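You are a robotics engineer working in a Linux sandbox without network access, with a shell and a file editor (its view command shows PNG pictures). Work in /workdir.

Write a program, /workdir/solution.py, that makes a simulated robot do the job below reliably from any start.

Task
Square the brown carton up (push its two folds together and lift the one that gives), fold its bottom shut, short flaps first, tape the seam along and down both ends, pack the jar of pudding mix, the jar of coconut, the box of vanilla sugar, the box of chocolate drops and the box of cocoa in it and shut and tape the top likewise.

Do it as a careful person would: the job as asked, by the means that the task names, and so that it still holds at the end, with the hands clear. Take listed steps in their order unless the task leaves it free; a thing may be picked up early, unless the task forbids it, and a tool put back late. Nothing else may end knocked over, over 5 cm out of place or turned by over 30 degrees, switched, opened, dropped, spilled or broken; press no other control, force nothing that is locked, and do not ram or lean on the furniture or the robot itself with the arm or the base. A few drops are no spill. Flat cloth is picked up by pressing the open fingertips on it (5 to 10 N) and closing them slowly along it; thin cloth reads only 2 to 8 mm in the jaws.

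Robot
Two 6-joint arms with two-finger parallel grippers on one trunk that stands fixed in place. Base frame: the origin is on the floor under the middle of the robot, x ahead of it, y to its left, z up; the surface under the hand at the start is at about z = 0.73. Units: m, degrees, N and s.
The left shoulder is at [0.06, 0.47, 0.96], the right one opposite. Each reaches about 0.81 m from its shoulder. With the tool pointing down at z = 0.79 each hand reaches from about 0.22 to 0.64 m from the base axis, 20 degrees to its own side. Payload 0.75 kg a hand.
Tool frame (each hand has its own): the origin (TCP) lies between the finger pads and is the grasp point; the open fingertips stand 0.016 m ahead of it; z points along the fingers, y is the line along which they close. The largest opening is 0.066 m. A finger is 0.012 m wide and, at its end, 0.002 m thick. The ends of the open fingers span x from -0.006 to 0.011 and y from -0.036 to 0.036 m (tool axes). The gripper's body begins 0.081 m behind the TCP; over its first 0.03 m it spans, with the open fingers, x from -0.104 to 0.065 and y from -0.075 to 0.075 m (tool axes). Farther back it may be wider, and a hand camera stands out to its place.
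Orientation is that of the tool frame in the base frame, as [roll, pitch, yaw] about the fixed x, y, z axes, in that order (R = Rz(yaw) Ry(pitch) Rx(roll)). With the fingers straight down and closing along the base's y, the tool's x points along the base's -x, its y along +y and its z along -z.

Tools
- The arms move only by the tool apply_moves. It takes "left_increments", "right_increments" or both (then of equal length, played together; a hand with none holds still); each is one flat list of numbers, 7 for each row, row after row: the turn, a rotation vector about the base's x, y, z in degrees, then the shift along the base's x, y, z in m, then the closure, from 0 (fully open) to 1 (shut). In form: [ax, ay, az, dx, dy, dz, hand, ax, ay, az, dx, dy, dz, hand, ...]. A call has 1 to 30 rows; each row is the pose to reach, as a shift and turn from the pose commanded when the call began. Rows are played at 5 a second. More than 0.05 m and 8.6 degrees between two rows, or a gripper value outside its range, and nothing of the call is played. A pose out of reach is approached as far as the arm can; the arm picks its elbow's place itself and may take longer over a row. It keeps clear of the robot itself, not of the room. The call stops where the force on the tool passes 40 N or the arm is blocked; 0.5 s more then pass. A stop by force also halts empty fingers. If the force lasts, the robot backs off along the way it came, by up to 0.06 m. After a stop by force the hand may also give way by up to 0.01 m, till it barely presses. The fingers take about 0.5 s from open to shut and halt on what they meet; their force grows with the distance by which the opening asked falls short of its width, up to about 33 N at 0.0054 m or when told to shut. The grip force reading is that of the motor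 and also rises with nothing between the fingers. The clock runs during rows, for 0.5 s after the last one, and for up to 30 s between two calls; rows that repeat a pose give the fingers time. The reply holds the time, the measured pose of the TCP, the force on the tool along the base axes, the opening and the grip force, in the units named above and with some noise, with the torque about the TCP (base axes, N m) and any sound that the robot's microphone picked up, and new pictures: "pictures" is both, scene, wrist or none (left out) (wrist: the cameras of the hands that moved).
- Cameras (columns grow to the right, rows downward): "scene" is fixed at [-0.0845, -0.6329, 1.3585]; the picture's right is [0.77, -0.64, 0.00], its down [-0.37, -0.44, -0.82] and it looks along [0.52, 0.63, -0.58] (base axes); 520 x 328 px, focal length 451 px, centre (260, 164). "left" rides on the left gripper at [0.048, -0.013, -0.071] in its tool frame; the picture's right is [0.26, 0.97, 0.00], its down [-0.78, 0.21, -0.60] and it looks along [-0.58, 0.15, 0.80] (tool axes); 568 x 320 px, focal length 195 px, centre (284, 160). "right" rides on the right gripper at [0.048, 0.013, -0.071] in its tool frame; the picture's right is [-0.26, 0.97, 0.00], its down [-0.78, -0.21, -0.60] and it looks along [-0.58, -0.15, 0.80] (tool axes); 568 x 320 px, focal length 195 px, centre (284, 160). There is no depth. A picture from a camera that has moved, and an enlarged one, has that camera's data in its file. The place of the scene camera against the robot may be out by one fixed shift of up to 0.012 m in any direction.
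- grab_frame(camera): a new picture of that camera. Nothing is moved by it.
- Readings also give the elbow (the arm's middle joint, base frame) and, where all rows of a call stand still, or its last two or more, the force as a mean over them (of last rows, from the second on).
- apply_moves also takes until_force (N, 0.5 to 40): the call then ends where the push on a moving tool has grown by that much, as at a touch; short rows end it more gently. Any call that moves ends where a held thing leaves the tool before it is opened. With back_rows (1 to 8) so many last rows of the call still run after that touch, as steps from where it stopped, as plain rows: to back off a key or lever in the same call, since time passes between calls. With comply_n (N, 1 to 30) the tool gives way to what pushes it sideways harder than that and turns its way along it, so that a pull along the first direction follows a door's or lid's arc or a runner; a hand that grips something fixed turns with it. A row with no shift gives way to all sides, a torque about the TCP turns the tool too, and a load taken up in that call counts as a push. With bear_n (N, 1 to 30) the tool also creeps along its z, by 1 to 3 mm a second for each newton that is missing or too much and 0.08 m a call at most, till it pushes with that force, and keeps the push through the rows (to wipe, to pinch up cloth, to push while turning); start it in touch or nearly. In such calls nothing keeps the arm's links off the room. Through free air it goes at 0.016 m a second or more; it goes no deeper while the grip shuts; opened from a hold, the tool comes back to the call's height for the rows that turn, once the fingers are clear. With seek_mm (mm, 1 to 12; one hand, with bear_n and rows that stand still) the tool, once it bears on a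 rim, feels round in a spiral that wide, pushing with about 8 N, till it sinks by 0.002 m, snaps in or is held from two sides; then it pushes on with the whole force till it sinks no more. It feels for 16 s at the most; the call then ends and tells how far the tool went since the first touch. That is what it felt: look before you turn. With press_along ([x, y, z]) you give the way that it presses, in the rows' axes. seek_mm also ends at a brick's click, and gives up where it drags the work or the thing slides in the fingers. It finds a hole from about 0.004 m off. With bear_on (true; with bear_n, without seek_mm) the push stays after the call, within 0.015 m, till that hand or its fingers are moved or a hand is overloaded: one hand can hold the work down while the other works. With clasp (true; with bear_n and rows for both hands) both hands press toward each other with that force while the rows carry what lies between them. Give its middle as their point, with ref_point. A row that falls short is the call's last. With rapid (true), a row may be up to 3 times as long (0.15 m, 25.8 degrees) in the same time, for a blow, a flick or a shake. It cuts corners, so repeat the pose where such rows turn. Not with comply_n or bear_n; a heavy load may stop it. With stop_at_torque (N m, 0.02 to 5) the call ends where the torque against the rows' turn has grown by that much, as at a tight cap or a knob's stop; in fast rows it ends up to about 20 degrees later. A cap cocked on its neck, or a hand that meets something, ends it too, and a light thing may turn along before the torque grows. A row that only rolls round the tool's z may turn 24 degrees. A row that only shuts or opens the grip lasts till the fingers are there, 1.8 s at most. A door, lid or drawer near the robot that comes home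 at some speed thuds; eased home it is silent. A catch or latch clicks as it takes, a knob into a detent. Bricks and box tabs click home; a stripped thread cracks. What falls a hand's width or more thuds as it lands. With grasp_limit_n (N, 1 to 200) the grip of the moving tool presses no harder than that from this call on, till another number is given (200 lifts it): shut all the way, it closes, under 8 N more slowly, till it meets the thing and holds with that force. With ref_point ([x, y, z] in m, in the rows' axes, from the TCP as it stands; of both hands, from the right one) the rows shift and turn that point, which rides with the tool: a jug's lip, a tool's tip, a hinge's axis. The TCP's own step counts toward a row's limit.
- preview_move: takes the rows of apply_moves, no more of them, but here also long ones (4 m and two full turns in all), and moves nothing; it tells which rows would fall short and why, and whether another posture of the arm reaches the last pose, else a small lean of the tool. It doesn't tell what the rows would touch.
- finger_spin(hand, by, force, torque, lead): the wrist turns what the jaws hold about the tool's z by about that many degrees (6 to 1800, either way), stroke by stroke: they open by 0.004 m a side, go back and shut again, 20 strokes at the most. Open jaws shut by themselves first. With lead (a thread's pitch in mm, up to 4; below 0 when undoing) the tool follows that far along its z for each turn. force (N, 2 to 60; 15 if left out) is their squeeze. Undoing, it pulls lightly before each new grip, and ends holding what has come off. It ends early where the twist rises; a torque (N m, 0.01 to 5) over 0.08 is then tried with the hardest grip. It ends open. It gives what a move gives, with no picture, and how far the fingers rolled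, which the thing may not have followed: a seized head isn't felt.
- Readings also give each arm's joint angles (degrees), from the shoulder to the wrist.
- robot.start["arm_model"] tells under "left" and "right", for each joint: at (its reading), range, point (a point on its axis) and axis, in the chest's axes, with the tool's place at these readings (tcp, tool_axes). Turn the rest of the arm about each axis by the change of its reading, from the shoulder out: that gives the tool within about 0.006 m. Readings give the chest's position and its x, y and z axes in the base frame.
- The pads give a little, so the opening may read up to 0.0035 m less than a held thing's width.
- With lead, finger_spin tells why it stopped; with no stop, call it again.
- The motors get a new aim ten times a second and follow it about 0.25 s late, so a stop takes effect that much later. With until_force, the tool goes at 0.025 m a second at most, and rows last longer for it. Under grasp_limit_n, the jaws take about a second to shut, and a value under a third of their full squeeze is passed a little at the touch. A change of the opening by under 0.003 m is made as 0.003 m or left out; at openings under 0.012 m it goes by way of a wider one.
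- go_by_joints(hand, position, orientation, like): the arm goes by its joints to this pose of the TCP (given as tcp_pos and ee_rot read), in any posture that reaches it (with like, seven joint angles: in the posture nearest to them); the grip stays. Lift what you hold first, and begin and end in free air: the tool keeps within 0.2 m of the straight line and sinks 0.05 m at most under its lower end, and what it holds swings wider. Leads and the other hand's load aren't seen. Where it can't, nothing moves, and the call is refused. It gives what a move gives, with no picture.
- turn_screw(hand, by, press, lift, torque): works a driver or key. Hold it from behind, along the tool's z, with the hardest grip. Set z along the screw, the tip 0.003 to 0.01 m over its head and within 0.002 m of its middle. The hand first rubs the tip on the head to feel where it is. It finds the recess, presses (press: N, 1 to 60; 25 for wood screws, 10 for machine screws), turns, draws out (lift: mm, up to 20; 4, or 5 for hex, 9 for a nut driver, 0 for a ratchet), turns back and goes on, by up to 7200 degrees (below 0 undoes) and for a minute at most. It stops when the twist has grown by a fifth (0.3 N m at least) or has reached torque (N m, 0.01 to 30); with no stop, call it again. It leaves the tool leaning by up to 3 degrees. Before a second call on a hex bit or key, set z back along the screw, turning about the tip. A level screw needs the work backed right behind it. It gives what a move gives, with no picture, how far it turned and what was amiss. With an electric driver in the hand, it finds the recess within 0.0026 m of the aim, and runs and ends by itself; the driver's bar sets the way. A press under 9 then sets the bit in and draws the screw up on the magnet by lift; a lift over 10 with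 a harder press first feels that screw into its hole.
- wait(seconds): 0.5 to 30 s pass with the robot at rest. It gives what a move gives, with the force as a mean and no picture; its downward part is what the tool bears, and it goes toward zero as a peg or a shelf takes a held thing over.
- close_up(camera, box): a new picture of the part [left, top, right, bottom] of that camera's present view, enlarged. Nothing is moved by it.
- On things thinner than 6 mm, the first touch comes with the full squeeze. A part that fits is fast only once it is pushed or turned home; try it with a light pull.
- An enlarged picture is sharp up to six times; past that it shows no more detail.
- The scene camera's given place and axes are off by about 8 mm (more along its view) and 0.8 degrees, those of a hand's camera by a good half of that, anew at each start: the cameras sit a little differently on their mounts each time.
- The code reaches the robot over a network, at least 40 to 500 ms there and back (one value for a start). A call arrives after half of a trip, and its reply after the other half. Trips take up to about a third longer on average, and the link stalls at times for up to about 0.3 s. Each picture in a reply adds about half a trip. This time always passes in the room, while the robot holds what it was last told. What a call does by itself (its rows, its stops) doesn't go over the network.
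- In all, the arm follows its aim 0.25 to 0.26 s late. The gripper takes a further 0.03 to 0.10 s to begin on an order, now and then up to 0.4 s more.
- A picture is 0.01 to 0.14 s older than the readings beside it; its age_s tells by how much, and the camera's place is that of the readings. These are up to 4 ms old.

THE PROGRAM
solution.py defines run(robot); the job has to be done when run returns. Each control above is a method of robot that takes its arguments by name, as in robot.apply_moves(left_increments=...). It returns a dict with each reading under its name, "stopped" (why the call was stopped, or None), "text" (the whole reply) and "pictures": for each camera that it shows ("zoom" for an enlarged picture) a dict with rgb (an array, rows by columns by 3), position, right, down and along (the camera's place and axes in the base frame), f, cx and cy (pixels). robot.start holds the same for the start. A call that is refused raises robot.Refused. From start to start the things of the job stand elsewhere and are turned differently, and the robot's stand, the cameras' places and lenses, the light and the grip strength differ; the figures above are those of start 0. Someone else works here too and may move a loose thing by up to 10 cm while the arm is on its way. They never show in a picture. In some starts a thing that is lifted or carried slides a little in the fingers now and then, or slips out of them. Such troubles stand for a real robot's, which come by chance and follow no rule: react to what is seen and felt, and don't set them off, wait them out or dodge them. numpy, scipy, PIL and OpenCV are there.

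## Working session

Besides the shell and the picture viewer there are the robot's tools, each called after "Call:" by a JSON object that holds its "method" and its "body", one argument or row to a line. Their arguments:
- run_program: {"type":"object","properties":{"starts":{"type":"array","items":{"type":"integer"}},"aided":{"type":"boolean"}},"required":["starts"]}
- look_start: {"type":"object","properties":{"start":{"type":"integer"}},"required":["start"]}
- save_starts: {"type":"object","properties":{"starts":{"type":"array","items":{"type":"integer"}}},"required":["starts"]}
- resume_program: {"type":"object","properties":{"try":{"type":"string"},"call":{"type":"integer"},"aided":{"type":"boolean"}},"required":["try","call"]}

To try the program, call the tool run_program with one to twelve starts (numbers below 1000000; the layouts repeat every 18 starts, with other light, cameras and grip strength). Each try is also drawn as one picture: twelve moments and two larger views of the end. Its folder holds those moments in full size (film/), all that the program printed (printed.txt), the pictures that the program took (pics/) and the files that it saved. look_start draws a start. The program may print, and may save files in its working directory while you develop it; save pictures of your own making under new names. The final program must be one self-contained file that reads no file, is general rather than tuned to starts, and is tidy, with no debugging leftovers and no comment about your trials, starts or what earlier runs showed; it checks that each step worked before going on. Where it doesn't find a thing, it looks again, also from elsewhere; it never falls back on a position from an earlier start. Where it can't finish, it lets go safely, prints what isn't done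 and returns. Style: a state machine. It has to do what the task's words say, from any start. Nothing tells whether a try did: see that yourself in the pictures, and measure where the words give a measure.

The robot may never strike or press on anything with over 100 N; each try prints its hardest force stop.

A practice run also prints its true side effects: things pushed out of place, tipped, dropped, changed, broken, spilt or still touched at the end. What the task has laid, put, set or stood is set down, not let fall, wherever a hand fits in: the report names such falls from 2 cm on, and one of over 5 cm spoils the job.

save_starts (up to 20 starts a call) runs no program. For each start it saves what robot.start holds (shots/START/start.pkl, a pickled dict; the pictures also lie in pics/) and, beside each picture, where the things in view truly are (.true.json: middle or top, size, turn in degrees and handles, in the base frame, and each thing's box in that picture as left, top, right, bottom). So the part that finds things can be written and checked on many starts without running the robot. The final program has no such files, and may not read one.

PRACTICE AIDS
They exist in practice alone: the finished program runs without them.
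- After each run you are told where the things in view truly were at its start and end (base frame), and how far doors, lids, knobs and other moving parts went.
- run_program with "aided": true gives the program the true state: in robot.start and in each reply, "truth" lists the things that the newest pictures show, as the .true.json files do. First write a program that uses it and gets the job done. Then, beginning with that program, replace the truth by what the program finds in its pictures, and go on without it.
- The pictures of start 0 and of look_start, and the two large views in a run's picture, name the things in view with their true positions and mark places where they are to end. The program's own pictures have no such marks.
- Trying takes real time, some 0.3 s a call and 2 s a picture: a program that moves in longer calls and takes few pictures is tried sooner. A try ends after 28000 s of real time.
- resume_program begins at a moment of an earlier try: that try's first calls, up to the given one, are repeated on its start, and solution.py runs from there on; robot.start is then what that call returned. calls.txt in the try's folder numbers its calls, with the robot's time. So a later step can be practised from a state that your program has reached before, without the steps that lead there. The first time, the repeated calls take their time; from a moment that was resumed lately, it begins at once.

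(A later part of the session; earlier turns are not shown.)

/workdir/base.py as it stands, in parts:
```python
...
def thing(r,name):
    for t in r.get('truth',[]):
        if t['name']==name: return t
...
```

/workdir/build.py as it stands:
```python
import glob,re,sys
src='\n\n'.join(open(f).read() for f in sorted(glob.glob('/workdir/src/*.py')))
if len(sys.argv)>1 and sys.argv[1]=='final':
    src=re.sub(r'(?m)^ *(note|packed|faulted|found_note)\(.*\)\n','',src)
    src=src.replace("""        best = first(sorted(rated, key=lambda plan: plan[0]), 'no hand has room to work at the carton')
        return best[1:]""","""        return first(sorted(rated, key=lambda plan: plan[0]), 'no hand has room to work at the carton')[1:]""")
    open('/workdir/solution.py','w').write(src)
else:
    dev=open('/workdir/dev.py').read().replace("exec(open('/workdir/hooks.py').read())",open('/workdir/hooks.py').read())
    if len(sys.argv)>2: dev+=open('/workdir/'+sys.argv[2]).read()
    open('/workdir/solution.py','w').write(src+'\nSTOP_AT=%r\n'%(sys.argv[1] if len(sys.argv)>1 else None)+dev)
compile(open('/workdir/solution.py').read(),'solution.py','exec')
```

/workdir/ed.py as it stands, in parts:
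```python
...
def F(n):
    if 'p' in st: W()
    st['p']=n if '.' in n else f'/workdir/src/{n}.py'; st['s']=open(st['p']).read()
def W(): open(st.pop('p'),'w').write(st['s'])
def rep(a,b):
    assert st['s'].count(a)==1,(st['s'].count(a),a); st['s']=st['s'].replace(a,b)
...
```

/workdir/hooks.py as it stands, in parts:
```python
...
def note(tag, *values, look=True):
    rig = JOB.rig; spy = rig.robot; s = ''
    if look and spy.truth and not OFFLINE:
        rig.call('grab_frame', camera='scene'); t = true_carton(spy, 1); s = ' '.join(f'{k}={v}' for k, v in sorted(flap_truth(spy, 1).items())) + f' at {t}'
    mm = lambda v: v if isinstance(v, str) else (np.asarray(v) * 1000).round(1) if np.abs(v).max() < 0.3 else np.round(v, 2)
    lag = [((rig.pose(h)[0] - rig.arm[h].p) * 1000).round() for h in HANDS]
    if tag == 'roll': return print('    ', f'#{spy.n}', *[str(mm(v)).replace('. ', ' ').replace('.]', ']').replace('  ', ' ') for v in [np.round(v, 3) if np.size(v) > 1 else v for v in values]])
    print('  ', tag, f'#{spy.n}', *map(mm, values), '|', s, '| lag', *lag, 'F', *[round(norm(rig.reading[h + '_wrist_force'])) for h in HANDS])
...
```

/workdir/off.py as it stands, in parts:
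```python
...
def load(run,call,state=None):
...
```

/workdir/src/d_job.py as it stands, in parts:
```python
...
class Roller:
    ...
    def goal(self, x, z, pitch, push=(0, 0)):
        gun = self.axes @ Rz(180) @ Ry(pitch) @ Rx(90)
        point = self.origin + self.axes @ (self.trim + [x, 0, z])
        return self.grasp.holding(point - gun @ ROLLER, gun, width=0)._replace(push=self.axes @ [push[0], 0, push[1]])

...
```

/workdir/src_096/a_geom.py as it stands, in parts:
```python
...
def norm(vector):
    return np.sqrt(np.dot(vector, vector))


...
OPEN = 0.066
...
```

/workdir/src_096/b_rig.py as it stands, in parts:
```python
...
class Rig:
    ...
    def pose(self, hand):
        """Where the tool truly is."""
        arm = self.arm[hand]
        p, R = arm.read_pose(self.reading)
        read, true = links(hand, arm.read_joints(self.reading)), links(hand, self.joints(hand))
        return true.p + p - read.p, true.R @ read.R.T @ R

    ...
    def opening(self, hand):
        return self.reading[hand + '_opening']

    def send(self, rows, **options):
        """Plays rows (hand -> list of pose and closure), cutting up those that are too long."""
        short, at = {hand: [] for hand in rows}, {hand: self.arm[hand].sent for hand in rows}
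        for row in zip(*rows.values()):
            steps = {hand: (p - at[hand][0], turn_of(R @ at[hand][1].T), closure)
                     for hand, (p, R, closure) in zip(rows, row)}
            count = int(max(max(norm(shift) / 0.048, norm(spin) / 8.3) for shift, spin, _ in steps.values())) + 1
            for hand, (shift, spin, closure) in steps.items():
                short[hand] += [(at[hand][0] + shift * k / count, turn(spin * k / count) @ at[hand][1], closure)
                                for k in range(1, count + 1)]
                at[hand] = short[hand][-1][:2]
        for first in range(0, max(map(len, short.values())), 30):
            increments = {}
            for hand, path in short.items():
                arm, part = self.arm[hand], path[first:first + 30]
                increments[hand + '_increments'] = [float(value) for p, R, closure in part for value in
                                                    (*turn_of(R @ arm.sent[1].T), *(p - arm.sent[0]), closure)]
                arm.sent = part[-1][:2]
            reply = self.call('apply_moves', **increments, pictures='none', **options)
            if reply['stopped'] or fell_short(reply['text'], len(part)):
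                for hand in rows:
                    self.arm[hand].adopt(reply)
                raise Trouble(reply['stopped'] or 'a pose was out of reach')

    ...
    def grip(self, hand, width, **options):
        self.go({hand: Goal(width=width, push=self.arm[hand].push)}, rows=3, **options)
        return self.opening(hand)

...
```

View /workdir/e.png

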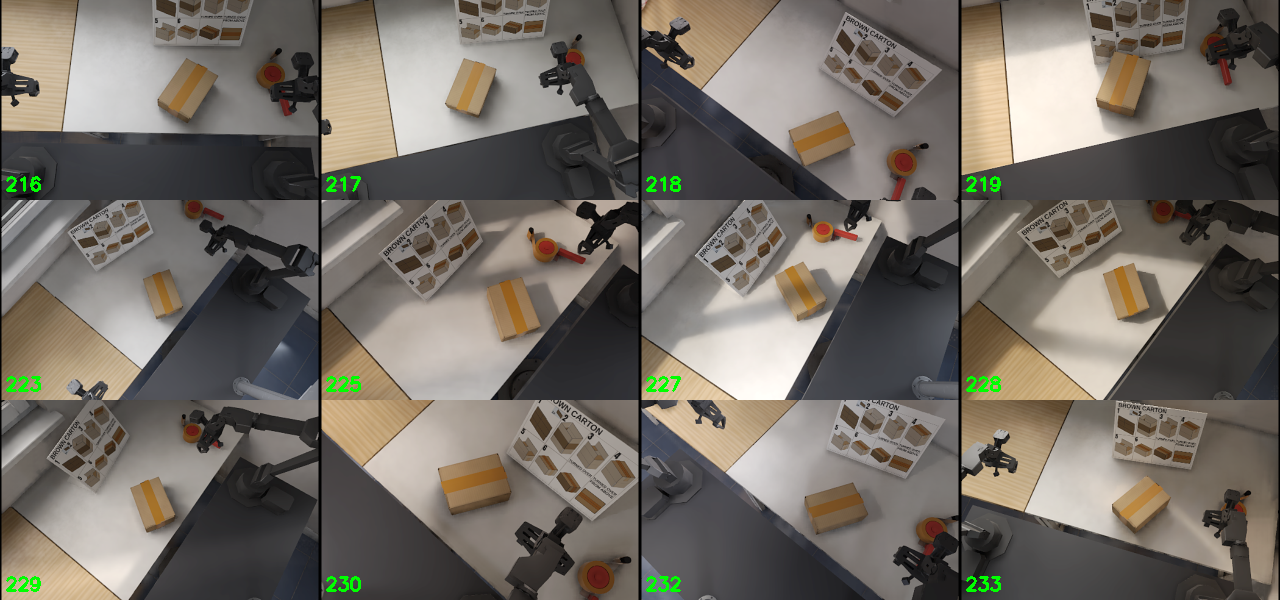

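```bash
cd /workdir; p=runs/107_start216/pics; python - <<'E'
import cv2,numpy as np
p='/workdir/runs/107_start216/pics/'
ims=[cv2.resize((255*(cv2.imread(p+n+'_right.png')/255.)**0.7).astype(np.uint8),(426,240)) for n in ['111','125','151','190','216','229']]
cv2.imwrite('m.png',np.vstack([np.hstack(ims[i:i+3]) for i in (0,3)]))
E
awk '$1>=89 && $1<=112' runs/107_start216/calls.txt | sed 's/apply_moves/m/' | tr '\n' ';'; echo; sed -n 330,366p src/d_job.py; sed -n 408,443p src/d_job.py
```

```text
89 170.0 s m;90 170.2 s grab_frame;91 171.7 s m;92 172.6 s m;93 173.9 s m;94 175.5 s m;95 177.0 s m;96 178.6 s m;97 180.5 s m;98 181.4 s go_by_joints;99 182.4 s go_by_joints;100 184.6 s m;101 185.5 s m;102 185.7 s grab_frame;103 187.3 s m;104 188.2 s m;105 189.5 s m;106 191.0 s m;107 192.5 s m;108 194.2 s m;109 195.9 s m;110 196.8 s go_by_joints;111 197.8 s go_by_joints;112 199.9 s m;
                views = [view for swing in (25, -25) for view in look(self.carton.origin, swing, (82, 74))]
                fits += self.landings_seen(thing, views, around(self.carton.origin, 0.15), 2 * CARD)
        found_note(self, thing, views, fits)
        _, way, place = first(sorted((each for each in fits if each[0] > 0.38), key=lambda each: -each[0]),
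                              f'the {thing.name} is not to be seen')
        thing.become(way, place)
        rig.obstacles[thing.name] = thing.box()

    def landings_seen(self, thing, views, area, floor):
        """How well, lying how and where, the views show a thing on a floor of that height."""
        return [(found.quality - 0.08 * (rank > 0), way, found.x)
                for rank, way in enumerate([thing] if thing is self.gun else thing.landings(floor))
                for found in way.candidates(views, area, 7 if floor else 4) + [way.fit(views, thing.place)] if self.may_be(way, found.x)]

    # ------------------------------------------------------------ handling the goods

    def grasps(self, thing, hand, leans=(0, 12, -12, 25, -25, 38, -38), awkward=False):
        """The ways in which a hand can take one of the goods, the best first."""
        length, width, height = thing.size
        lines, tilts = (0, 180), (0,)
        if awkward:
            lines, tilts, leans = lines + (90, 270) * (length < 0.055), (0, 10, -10, 20, -20), leans + (50, -50, 60, -60)
        lines = itertools.product(lines, (0, 12, -12, 24, -24), tilts) if thing.turns else [(a, 0, 0) for a in range(0, 360, 20)]
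        middle = Z * ((height + thing.fall.floor) / 2 - 0.003 if thing.toppled else height - (0.02 if height < 0.05 else 0.024))
        found, deep = [], 0.11 * thing.in_carton
        for (line, skew, tilt), lean in itertools.product(lines, leans):
            R, opening = Rz(line) @ Ry(lean) @ DOWN, min(OPEN, width + 0.022 + (abs(skew) + abs(tilt)) / 2000)
            grasp = Grasp(hand, tips(middle + R[:, 2] * abs(lean) / 6000, R, opening), Rz(line + skew) @ Rx(tilt) @ Rz(-line))
            path = [grasp.taking(thing.place, back) for back in (0.07 + deep, 0.03 + deep / 3, 0)]
            room, spare = self.rig.rate(hand, path + [shifted(path[-1], Z * (0.07 + deep))], ignore=[thing.name])
            if room > (-0.003 if deep else 0.002) and spare > 8:
                q = joints_for(hand, *path[-1][:2])
                cost = (abs(lean) + abs(skew) * 1.5 + abs(tilt) * 2 + abs(q[5]) / 8 + abs(q[3]) / 4
                        + max(0, 25 - spare) * 2 + max(0, 0.014 - room) * 4000 + max(0, 20 - q[4]) + line % 180 * thing.turns / 6)
                found.append(grasp._replace(cost=cost + 100 * (thing.toppled and not grasp.righted(thing))))
        return sorted(found, key=lambda grasp: grasp.cost)

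    def in_the_way(self, thing):
        return thing.place[1] < self.packing_place[1] + 0.23 or norm(thing.place[:2] - SHOULDER[LEFT][:2]) > 0.56

    def free_spots(self, thing, hand):
        """Bare spots for a thing: out of the way, or, from the right hand, within the left one's reach."""
        others = [box for name, box in self.rig.obstacles.items() if name != thing.name]
        spots = []
        for x, y in itertools.product(np.arange(self.edge + 0.05, 0.6, 0.02), np.arange(-0.1, 0.68, 0.02)):
            reach = norm([x, y] - SHOULDER[LEFT][:2])
            suits = (0.27 < reach < 0.52 and y > self.packing_place[1] + 0.26) if hand == LEFT else (
                reach < 0.64 and norm([x, y] - SHOULDER[RIGHT][:2]) < 0.66)
            if suits and not self.carton.holds((x, y)):
                gap = box_gap(np.array([[x, y, TABLE + 0.01, 0.04]]), others)
                if gap > 0.01 and (hand == RIGHT or self.bare.around(x, y, 0.045).mean() > 0.8):
                    spots.append((y * 0.3 + abs(reach - 0.42) * 0.5 + max(0, 0.045 - gap) * 8, x, y))
        return [spot[1:] for spot in sorted(spots)]

    def clear(self):
        """Puts one of the goods aside that stand where the carton is to be worked on."""
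        waiting = [thing for thing in self.goods if self.in_the_way(thing)]
        if not waiting:
            return 'position'
        waiting.sort(key=lambda thing: norm(thing.place[:2] - SHOULDER[LEFT][:2]))
        if not self.move_aside(waiting):
            self.draw_nearer(waiting[0])
        return 'clear'

    def move_aside(self, things):
        """Moves the first of the things that can be grasped; False if none can."""
        for awkward, hand, thing in itertools.product((False, True), HANDS, things):
            if self.grasps(thing, hand, awkward=awkward):
                self.stand_by(OTHER[hand])
                self.pick(thing, lambda: self.grasps(thing, hand) or self.grasps(thing, hand, awkward=True))
                self.put_aside(hand)
                return True
        return False
```

View /workdir/m.png

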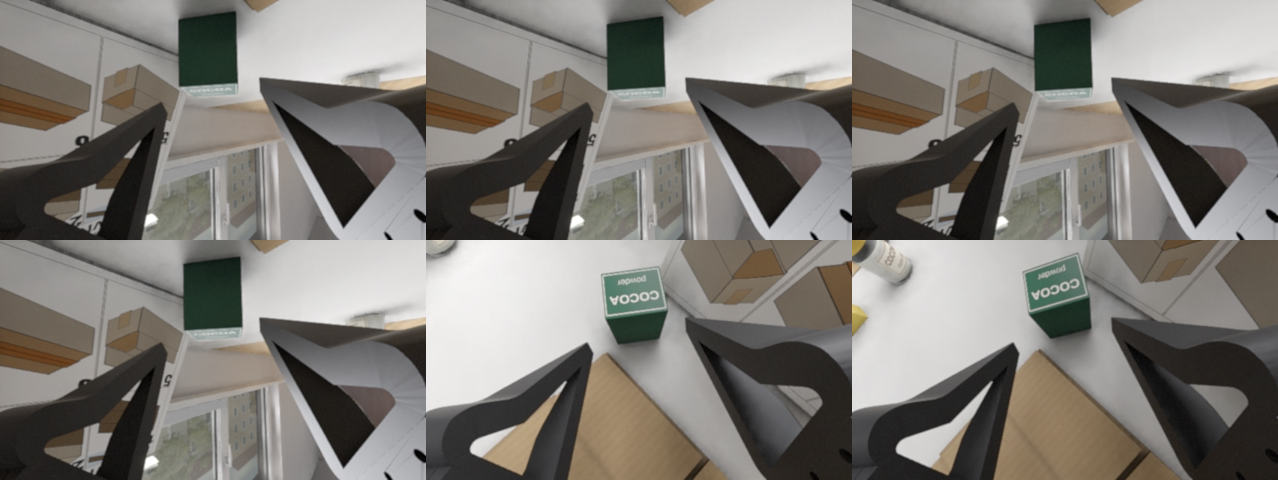

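```bash
cd /workdir; grep -n "waist" src/*.py; grep -n "^def goods" -A22 src/c_vis.py | cut -c1-170; grep -h -A3 "sees.*cocoa" runs/100_start36/log.txt runs/089_start36/log.txt runs/079_start0/log.txt | grep "grip\|sees" | cut -c1-130 | head; grep -n "def sees" -A16 src/d_job.py
```

```text
src/c_vis.py:384:    waist: float = None       # its width where it is held
src/c_vis.py:392:            self.waist = width
src/c_vis.py:427:        way = replace(self, size=(size + Z * floor).tolist(), marks=[mark @ spin.T + shift for mark in self.marks], waist=size[1],
src/d_job.py:382:        if norm(rig.pose(hand)[0] - rig.arm[hand].p) > 0.012 or abs(rig.grip(hand, 0) - thing.waist) > 0.009:
src/d_job.py:1071:        self.let_go(LEFT, min(OPEN, thing.waist + 0.013))
490:def goods():
491-    """In the order of packing."""
492-    return [jar('jar of pudding mix'), jar('jar of coconut'), packet('box of vanilla sugar', 'yellow', 0.07, 0.04, 0.036),
493-            packet('box of chocolate drops', 'red', 0.08, 0.045, 0.038), packet('box of cocoa', 'green', 0.052, 0.045, 0.062)]
494-
495-
496-def tape_gun():
497-    """Lying on its side; x runs from the handle to the head."""
498-    handle = block([-0.1535, -0.0286, 0.015], [-0.025, -0.0066, 0.043])
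499-    balls = ([[x, -0.0176, 0.029, 0.016] for x in np.linspace(-0.14, -0.03, 6)]
500-             + [[0.033 + 0.03 * cos(a), 0.01 + 0.03 * sin(a), 0.029, 0.028] for a in range(0, 360, 45)]
501-             + [[x, y, z, 0.014] for x, y in ((0.141, -0.05), (0.125, -0.03), (0.1, -0.025)) for z in (0.015, 0.043)])
502-    return Thing('tape gun', 'warm', (0.31, 0.13, 0.055), [handle, drum(0.033, 0.01, 0.053, 0.005, 0.053)],
503-                 0.04, range(-180, 180, 6), 0.022, np.array(balls))
504-
505-
506-def leaflet():
507-    """Leaning back from its foot, and marked by its three darkest pictures."""
508-    pictures = ([(0.194, 0.235), (0.111, 0.201), (0.111, 0.145), (0.194, 0.183)],
509-                [(-0.004, 0.085), (-0.039, 0.106), (-0.094, 0.085), (-0.091, 0.053), (-0.059, 0.033), (-0.006, 0.057)],
510-                [(-0.105, 0.097), (-0.195, 0.097), (-0.195, 0.035), (-0.105, 0.035)])
511-    marks = [np.array([[0, y, z] for y, z in outline]) @ Ry(LEAFLET_LEAN).T for outline in pictures]
512-    return Thing('leaflet', 'brown', (0.19, 0.42, 0.265), marks, 0.057, range(-40, 41, 5))
   sees #99 box of cocoa True q 0.71/6 moved [ 1. -3.  2.] err [-3.  1.] 2.1 tilt 0
   grip #103 51.3 [-0.9 -0.   1.5] |  | lag [ 0. -5.  2.] [ 3.  0. -0.] F 6 19
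   sees #115 box of cocoa True q 0.82/6 moved [-0.  5. -1.] err [-4.  2.] 0.8 tilt 0
   grip #119 44.1 [-1.3  0.   0. ] |  | lag [ 1.  1. -0.] [-6. -1.  0.] F 14 8
   sees #99 box of cocoa True q 0.72/6 moved [ 1. -3.  2.] err [-3.  0.] 2.2 tilt 0
   grip #103 51.3 [-0.  -0.   1.6] |  | lag [-1. -5.  1.] [ 2.  0. -1.] F 6 19
   sees #115 box of cocoa True q 0.84/6 moved [ 0.  3. -1.] err [-4.  1.] 0.5 tilt 0
   grip #119 44.1 [-1.9  0.  -0.2] |  | lag [2. 1. 0.] [-5. -1. -1.] F 12 8
   sees #466 box of cocoa True q 0.98/1 moved [-2.  1.  0.] err [-5.  4.] 0.0 tilt 0
   grip #470 44.1 [0.1 0.  1.4] |  | lag [-1.  1. -1.] [ 1. -0. -8.] F 7 1
299:    def sees(self, thing, views):
300-        """Looks for a thing where it was, then round about."""
301-        fits = [thing.fit(views, thing.place)]
302-        if fits[0].quality < 0.6:
303-            fits += [each for each in thing.candidates(views, around(thing.place, 0.16 + thing.size[0] / 2), 3)
304-                     if self.may_be(thing, each.x)]
305-        fits = [each for each in fits if each.quality > (0.3 if norm((each.x - thing.place)[:2]) < 0.008 else 0.5)]
306-        if fits:
307-            x, y, yaw = max(fits, key=lambda each: each.quality).x
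308-            turned = wrap(yaw - thing.place[2], len(thing.yaws) * thing.yaws.step) if thing.turns else 0
309-            thing.place = np.array([x, y, thing.place[2] + turned])
310-            self.rig.obstacles[thing.name] = thing.box()
311-        return bool(fits)
312-
313-    def search(self, thing, hand):
314-        """Looks for a thing from farther off and from other sides, and at last in the open carton."""
315-        rig = self.rig
```

```bash
cd /workdir; cp -r src src_107; python - <<'E'
from ed import *
F('d_job')
rep("""        if norm(rig.pose(hand)[0] - rig.arm[hand].p) > 0.012 or abs(rig.grip(hand, 0) - thing.waist) > 0.009:
            rig.grip(hand, OPEN)
""","""        span = thing.size[0] if thing.turns and abs(grasp.goal.R[0, 1]) > 0.9 else thing.waist
        if norm(rig.pose(hand)[0] - rig.arm[hand].p) > 0.012 or abs(rig.grip(hand, 0) - span) > 0.009:
            note('missed', rig.opening(hand), span, look=False)
            rig.grip(hand, OPEN)
""")
W()
E
grep -n "Grasp(\|GUN_GRASP" src/d_job.py | cut -c1-190; python build.py position; p=runs/107_start225; grep -n go_by $p/calls.txt | awk '{print $1,$2}' | tr '\n' ';'; ls $p/pics/*scene.png | sed 's/.*\///' | head -8 | tr '\n' ' '; ls $p/film | tr '\n' ' '
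```

```text
17:class Grasp(NamedTuple):
41:        return Grasp(self.hand, Goal(p, R, self.goal.width)) if R[2, 2] < -0.45 and lowest > 0.006 else None
44:GUN_GRASP = Grasp(RIGHT, Goal(np.array([-0.047, -0.0176, 0.024]), Ry(-53) @ DOWN @ Rz(180), 0.05))
357:            grasp = Grasp(hand, tips(middle + R[:, 2] * abs(lean) / 6000, R, opening), Rz(line + skew) @ Rx(tilt) @ Rz(-line))
823:            grasp, steep = GUN_GRASP._replace(askew=Rz(skew) @ Ry(tilt)), tilt > 26
854:            rig.travel({**astride(0.08, OPEN), RIGHT: Roller(rig, carton, GUN_GRASP).goal(-0.15, height, 70)})
869:            return Goal(GUN_GRASP.goal.p + [x[0], 0, x[1]], Ry(x[2]) @ GUN_GRASP.goal.R)
879:        self.holding[RIGHT] = self.gun, Grasp(RIGHT, held(found.x)) if seen else GUN_GRASP
1:1 0.9;2:2 2.1;87:87 190.9;88:88 192.0;172:172 354.7;173:173 355.8;474:474 1019.6;475:475 1020.8;000_scene.png 005_scene.png 112_scene.png 165_scene.png 177_scene.png 190_scene.png 208_scene.png 212_scene.png 00_0s.png 01_81s.png 02_188s.png 03_322s.png 04_482s.png 05_582s.png 06_736s.png 07_894s.png 08_1055s.png 09_1126s.png 10_1243s.png 11_1381s.png 
```

Call:
{"method": "run_program", "body": {
  "starts": [216],
  "aided": true
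}}

```text
start 216: the program ran to its end; ended at 223 s after 127 calls; force stops 0; side effects: none; picture: runs/108_start216/film.png
truly, at the start (base frame, m): jar of pudding mix middle [0.321, 0.073, 0.763], turned -173.0 degrees; brown carton inside top [0.38, -0.115, 0.808], turned -90.0 degrees; jar of coconut middle [0.484, 0.299, 0.763], turned 58.0 degrees; box of vanilla sugar middle [0.42, 0.051, 0.748], turned 165.0 degrees; box of chocolate drops middle [0.613, 0.134, 0.749], turned -14.0 degrees; box of cocoa middle [0.597, -0.011, 0.761], turned 145.0 degrees; brown carton front bottom flap middle [0.336, -0.115, 0.732], turned to 0.0 degrees (shut 90.0, open 0.0); brown carton back wall middle [0.425, -0.265, 0.741], turned to 178.0 degrees (shut 90.0, open 0.0); brown carton left wall middle [0.425, -0.08, 0.738], turned to 2.0 degrees (shut 90.0, open 0.0); brown carton back bottom flap middle [0.336, -0.265, 0.741], turned to 0.0 degrees (shut 90.0, open 0.0); brown carton left bottom flap middle [0.34, -0.08, 0.738], turned to 0.0 degrees (shut 90.0, open 0.0); brown carton front top flap middle [0.514, -0.115, 0.732], turned to 0.0 degrees (shut 90.0, open 0.0); brown carton left top flap middle [0.51, -0.08, 0.738], turned to 0.0 degrees (shut 90.0, open 0.0); brown carton back top flap middle [0.514, -0.265, 0.741], turned to 0.0 degrees (shut 90.0, open 0.0); carton leaflet middle [0.754, -0.19, 0.863], turned -90.0 degrees; red tape gun middle [0.454, -0.531, 0.759], turned 10.0 degrees
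truly, at the end (base frame, m): brown carton middle [0.425, -0.115, 0.732], turned -90.0 degrees; jar of pudding mix middle [0.369, 0.3, 0.763], turned -145.0 degrees; brown carton inside top [0.38, -0.115, 0.808], turned -90.0 degrees; jar of coconut middle [0.484, 0.299, 0.763], turned 58.0 degrees; box of vanilla sugar middle [0.49, 0.417, 0.748], turned -152.0 degrees; box of chocolate drops middle [0.466, 0.536, 0.749], turned 27.0 degrees; box of cocoa middle [0.349, 0.418, 0.761], turned -138.0 degrees; red tape gun middle [0.454, -0.531, 0.759], turned 10.0 degrees; brown carton back bottom flap middle [0.336, -0.265, 0.741], turned to 0.0 degrees (shut 90.0, open 0.0); brown carton back wall middle [0.425, -0.265, 0.741], turned to 178.0 degrees (shut 90.0, open 0.0); brown carton back top flap middle [0.514, -0.265, 0.741], turned to 0.0 degrees (shut 90.0, open 0.0); brown carton front bottom flap middle [0.336, -0.115, 0.732], turned to 0.0 degrees (shut 90.0, open 0.0); brown carton left bottom flap middle [0.34, -0.08, 0.738], turned to 0.0 degrees (shut 90.0, open 0.0); brown carton left wall middle [0.425, -0.08, 0.738], turned to 2.0 degrees (shut 90.0, open 0.0)
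truly, parts that move: brown carton front bottom flap turns from 90 (shut) to 0 (open) degrees: 0 at the start, 0 to 0 on the way, 0 at the end; brown carton back wall turns from 90 (shut) to 0 (open) degrees: 178 at the start, 178 to 178 on the way, 178 at the end; brown carton left wall turns from 90 (shut) to 0 (open) degrees: 2 at the start, 2 to 2 on the way, 2 at the end; brown carton back bottom flap turns from 90 (shut) to 0 (open) degrees: 0 at the start, 0 to 0 on the way, 0 at the end; brown carton left bottom flap turns from 90 (shut) to 0 (open) degrees: 0 at the start, 0 to 0 on the way, 0 at the end; brown carton front top flap turns from 90 (shut) to 0 (open) degrees: 0 at the start, 0 to 0 on the way, 0 at the end; brown carton left top flap turns from 90 (shut) to 0 (open) degrees: 0 at the start, 0 to 0 on the way, 0 at the end; brown carton back top flap turns from 90 (shut) to 0 (open) degrees: 0 at the start, 0 to 0 on the way, 0 at the end
```

```bash
cd /workdir; cp final_107.py solution.py; grep "cocoa\|grip\|missed\|END" runs/108_start216/log.txt | cut -c1-150 | tail -12
```

```text
   mix [-5.  2.] 0.0; coconut [-6.  3.] 0.0; sugar [-3. -0.] 1.9; drops [-2.  3.] 1.0; cocoa [-1.  1.] 1.5; gun [5. 1.] 0.7
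   grip #56 52.5 [-0.4  0.   0.4] |  | lag [ 1.  0. -0.] [ 2.  0. -1.] F 8 2
   grip #71 38.4 [-1.5  0.  -0.4] |  | lag [2. 1. 0.] [ 2.  0. -1.] F 12 1
   grip #86 44.4 [-2.2  0.  -0.3] |  | lag [ 2. -0.  1.] [ 2.  0. -1.] F 8 2
   sees #98 box of cocoa True q 0.78/6 moved [-1.  1.  1.] err [-2.  2.] 2.7 tilt 0
   grip #102 54.3 [-1.2  0.   0.8] |  | lag [ 0. -0.  3.] [-0.  2.  0.] F 6 8
   sees #114 box of cocoa True q 0.73/6 moved [-2.  4. -1.] err [-3. -0.] 1.0 tilt 0
   grip #118 44.1 [0.9 0.  0.7] |  | lag [-1.  2. -1.] [-3. -3. -1.] F 9 10
== END position call 127 t 223 real 335 cpu 13
```

```bash
cd /workdir; p=runs/107_start225; awk '$1>=160 && $1<=180' $p/calls.txt | sed 's/apply_moves/m/;s/grab_frame/g/' | tr '\n' ';'; python - <<'E'
import cv2,numpy as np,json
p='/workdir/runs/107_start225/pics/'
ims=[cv2.resize((255*(cv2.imread(p+n+'_scene.png')/255.)**0.7).astype(np.uint8),(600,378)) for n in ['190','208']]
cv2.imwrite('m.png',np.hstack(ims))
print({k:v for k,v in json.load(open(p+'190_scene.json')).items() if k not in('right','down','along')})
E
grep -c "pry: stopped" runs/0[7-9]*/printed.txt runs/0[7-9]*/log.txt runs/1*/printed.txt runs/1*/log.txt 2>/dev/null | grep -v ":0"; sed -n 276,298p src/d_job.py
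```

```text
160 329.4 s g;161 333.3 s m;162 334.7 s m;163 335.9 s m;164 337.7 s m;165 340.1 s m;166 341.2 s m;167 342.4 s m;168 343.9 s m;169 345.4 s m;170 351.5 s m;171 353.5 s m;172 354.7 s go_by_joints;173 355.8 s go_by_joints;174 359.2 s m;175 359.6 s g;176 360.3 s g;177 360.9 s g;178 362.4 s m;179 362.9 s g;180 363.4 s g;{'position': [0.3148, 0.1722, 1.7054], 'f': 361.8, 'cx': 260.0, 'cy': 164.0, 'age_s': 0.033}
runs/072_start9/log.txt:1
runs/089_start38/log.txt:1
runs/089_start41/log.txt:1
runs/107_start225/printed.txt:1
        """Measures the carton with all three cameras, from other places if need be."""
        rig, self.views = self.rig, []
        for distance, swing, enough in ((0.3, 0, GOOD_FIT), (0.38, 25, 0.5), (0.34, -25, 0.42)):
            box, goals, other = self.carton.box(), {}, None
            for hand in HANDS:
                goals[hand] = self.viewpoint(hand, box.centre, distance + box.half[2] / 2, other, swing)
                other = rig.arm[hand].balls(joints_for(hand, *goals[hand][:2]), OPEN)
            rig.travel(goals)
            self.views += self.sight.look('scene', *HANDS)
            quality = self.carton.measure(self.views, enough)
            if quality < 0.7 and self.unturned and (rival := self.unturned.measure(self.views)) > quality:
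                self.carton, quality = self.unturned, rival
            if quality:
                rig.obstacles['carton'], self.unturned = self.carton.box(), None
                return self.carton
        raise Trouble('the carton cannot be made out')

    def may_be(self, thing, place):
        """Whether a thing can be at a place, for all that is known of the others and of the carton."""
        others = [other.box() for other in self.goods if other.name != thing.name]
        return (self.carton.holds(place) == thing.in_carton
                and box_gap(moved(thing.balls, on_table(*place[:2]), Rz(place[2])), others) > -0.016)
```

View /workdir/m.png

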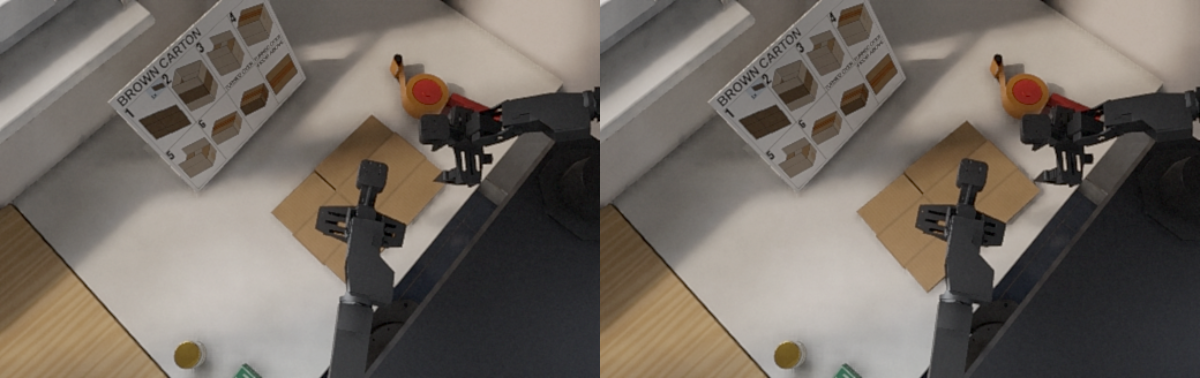

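```bash
cd /workdir; python build.py final; python t75.py; cp solution.py final_109.py; diff final_107.py solution.py
```

```text
unused []
score {'colour'}
undefined set()
1553c1553,1554
<         if norm(rig.pose(hand)[0] - rig.arm[hand].p) > 0.012 or abs(rig.grip(hand, 0) - thing.waist) > 0.009:
---
>         span = thing.size[0] if thing.turns and abs(grasp.goal.R[0, 1]) > 0.9 else thing.waist
>         if norm(rig.pose(hand)[0] - rig.arm[hand].p) > 0.012 or abs(rig.grip(hand, 0) - span) > 0.009:
```

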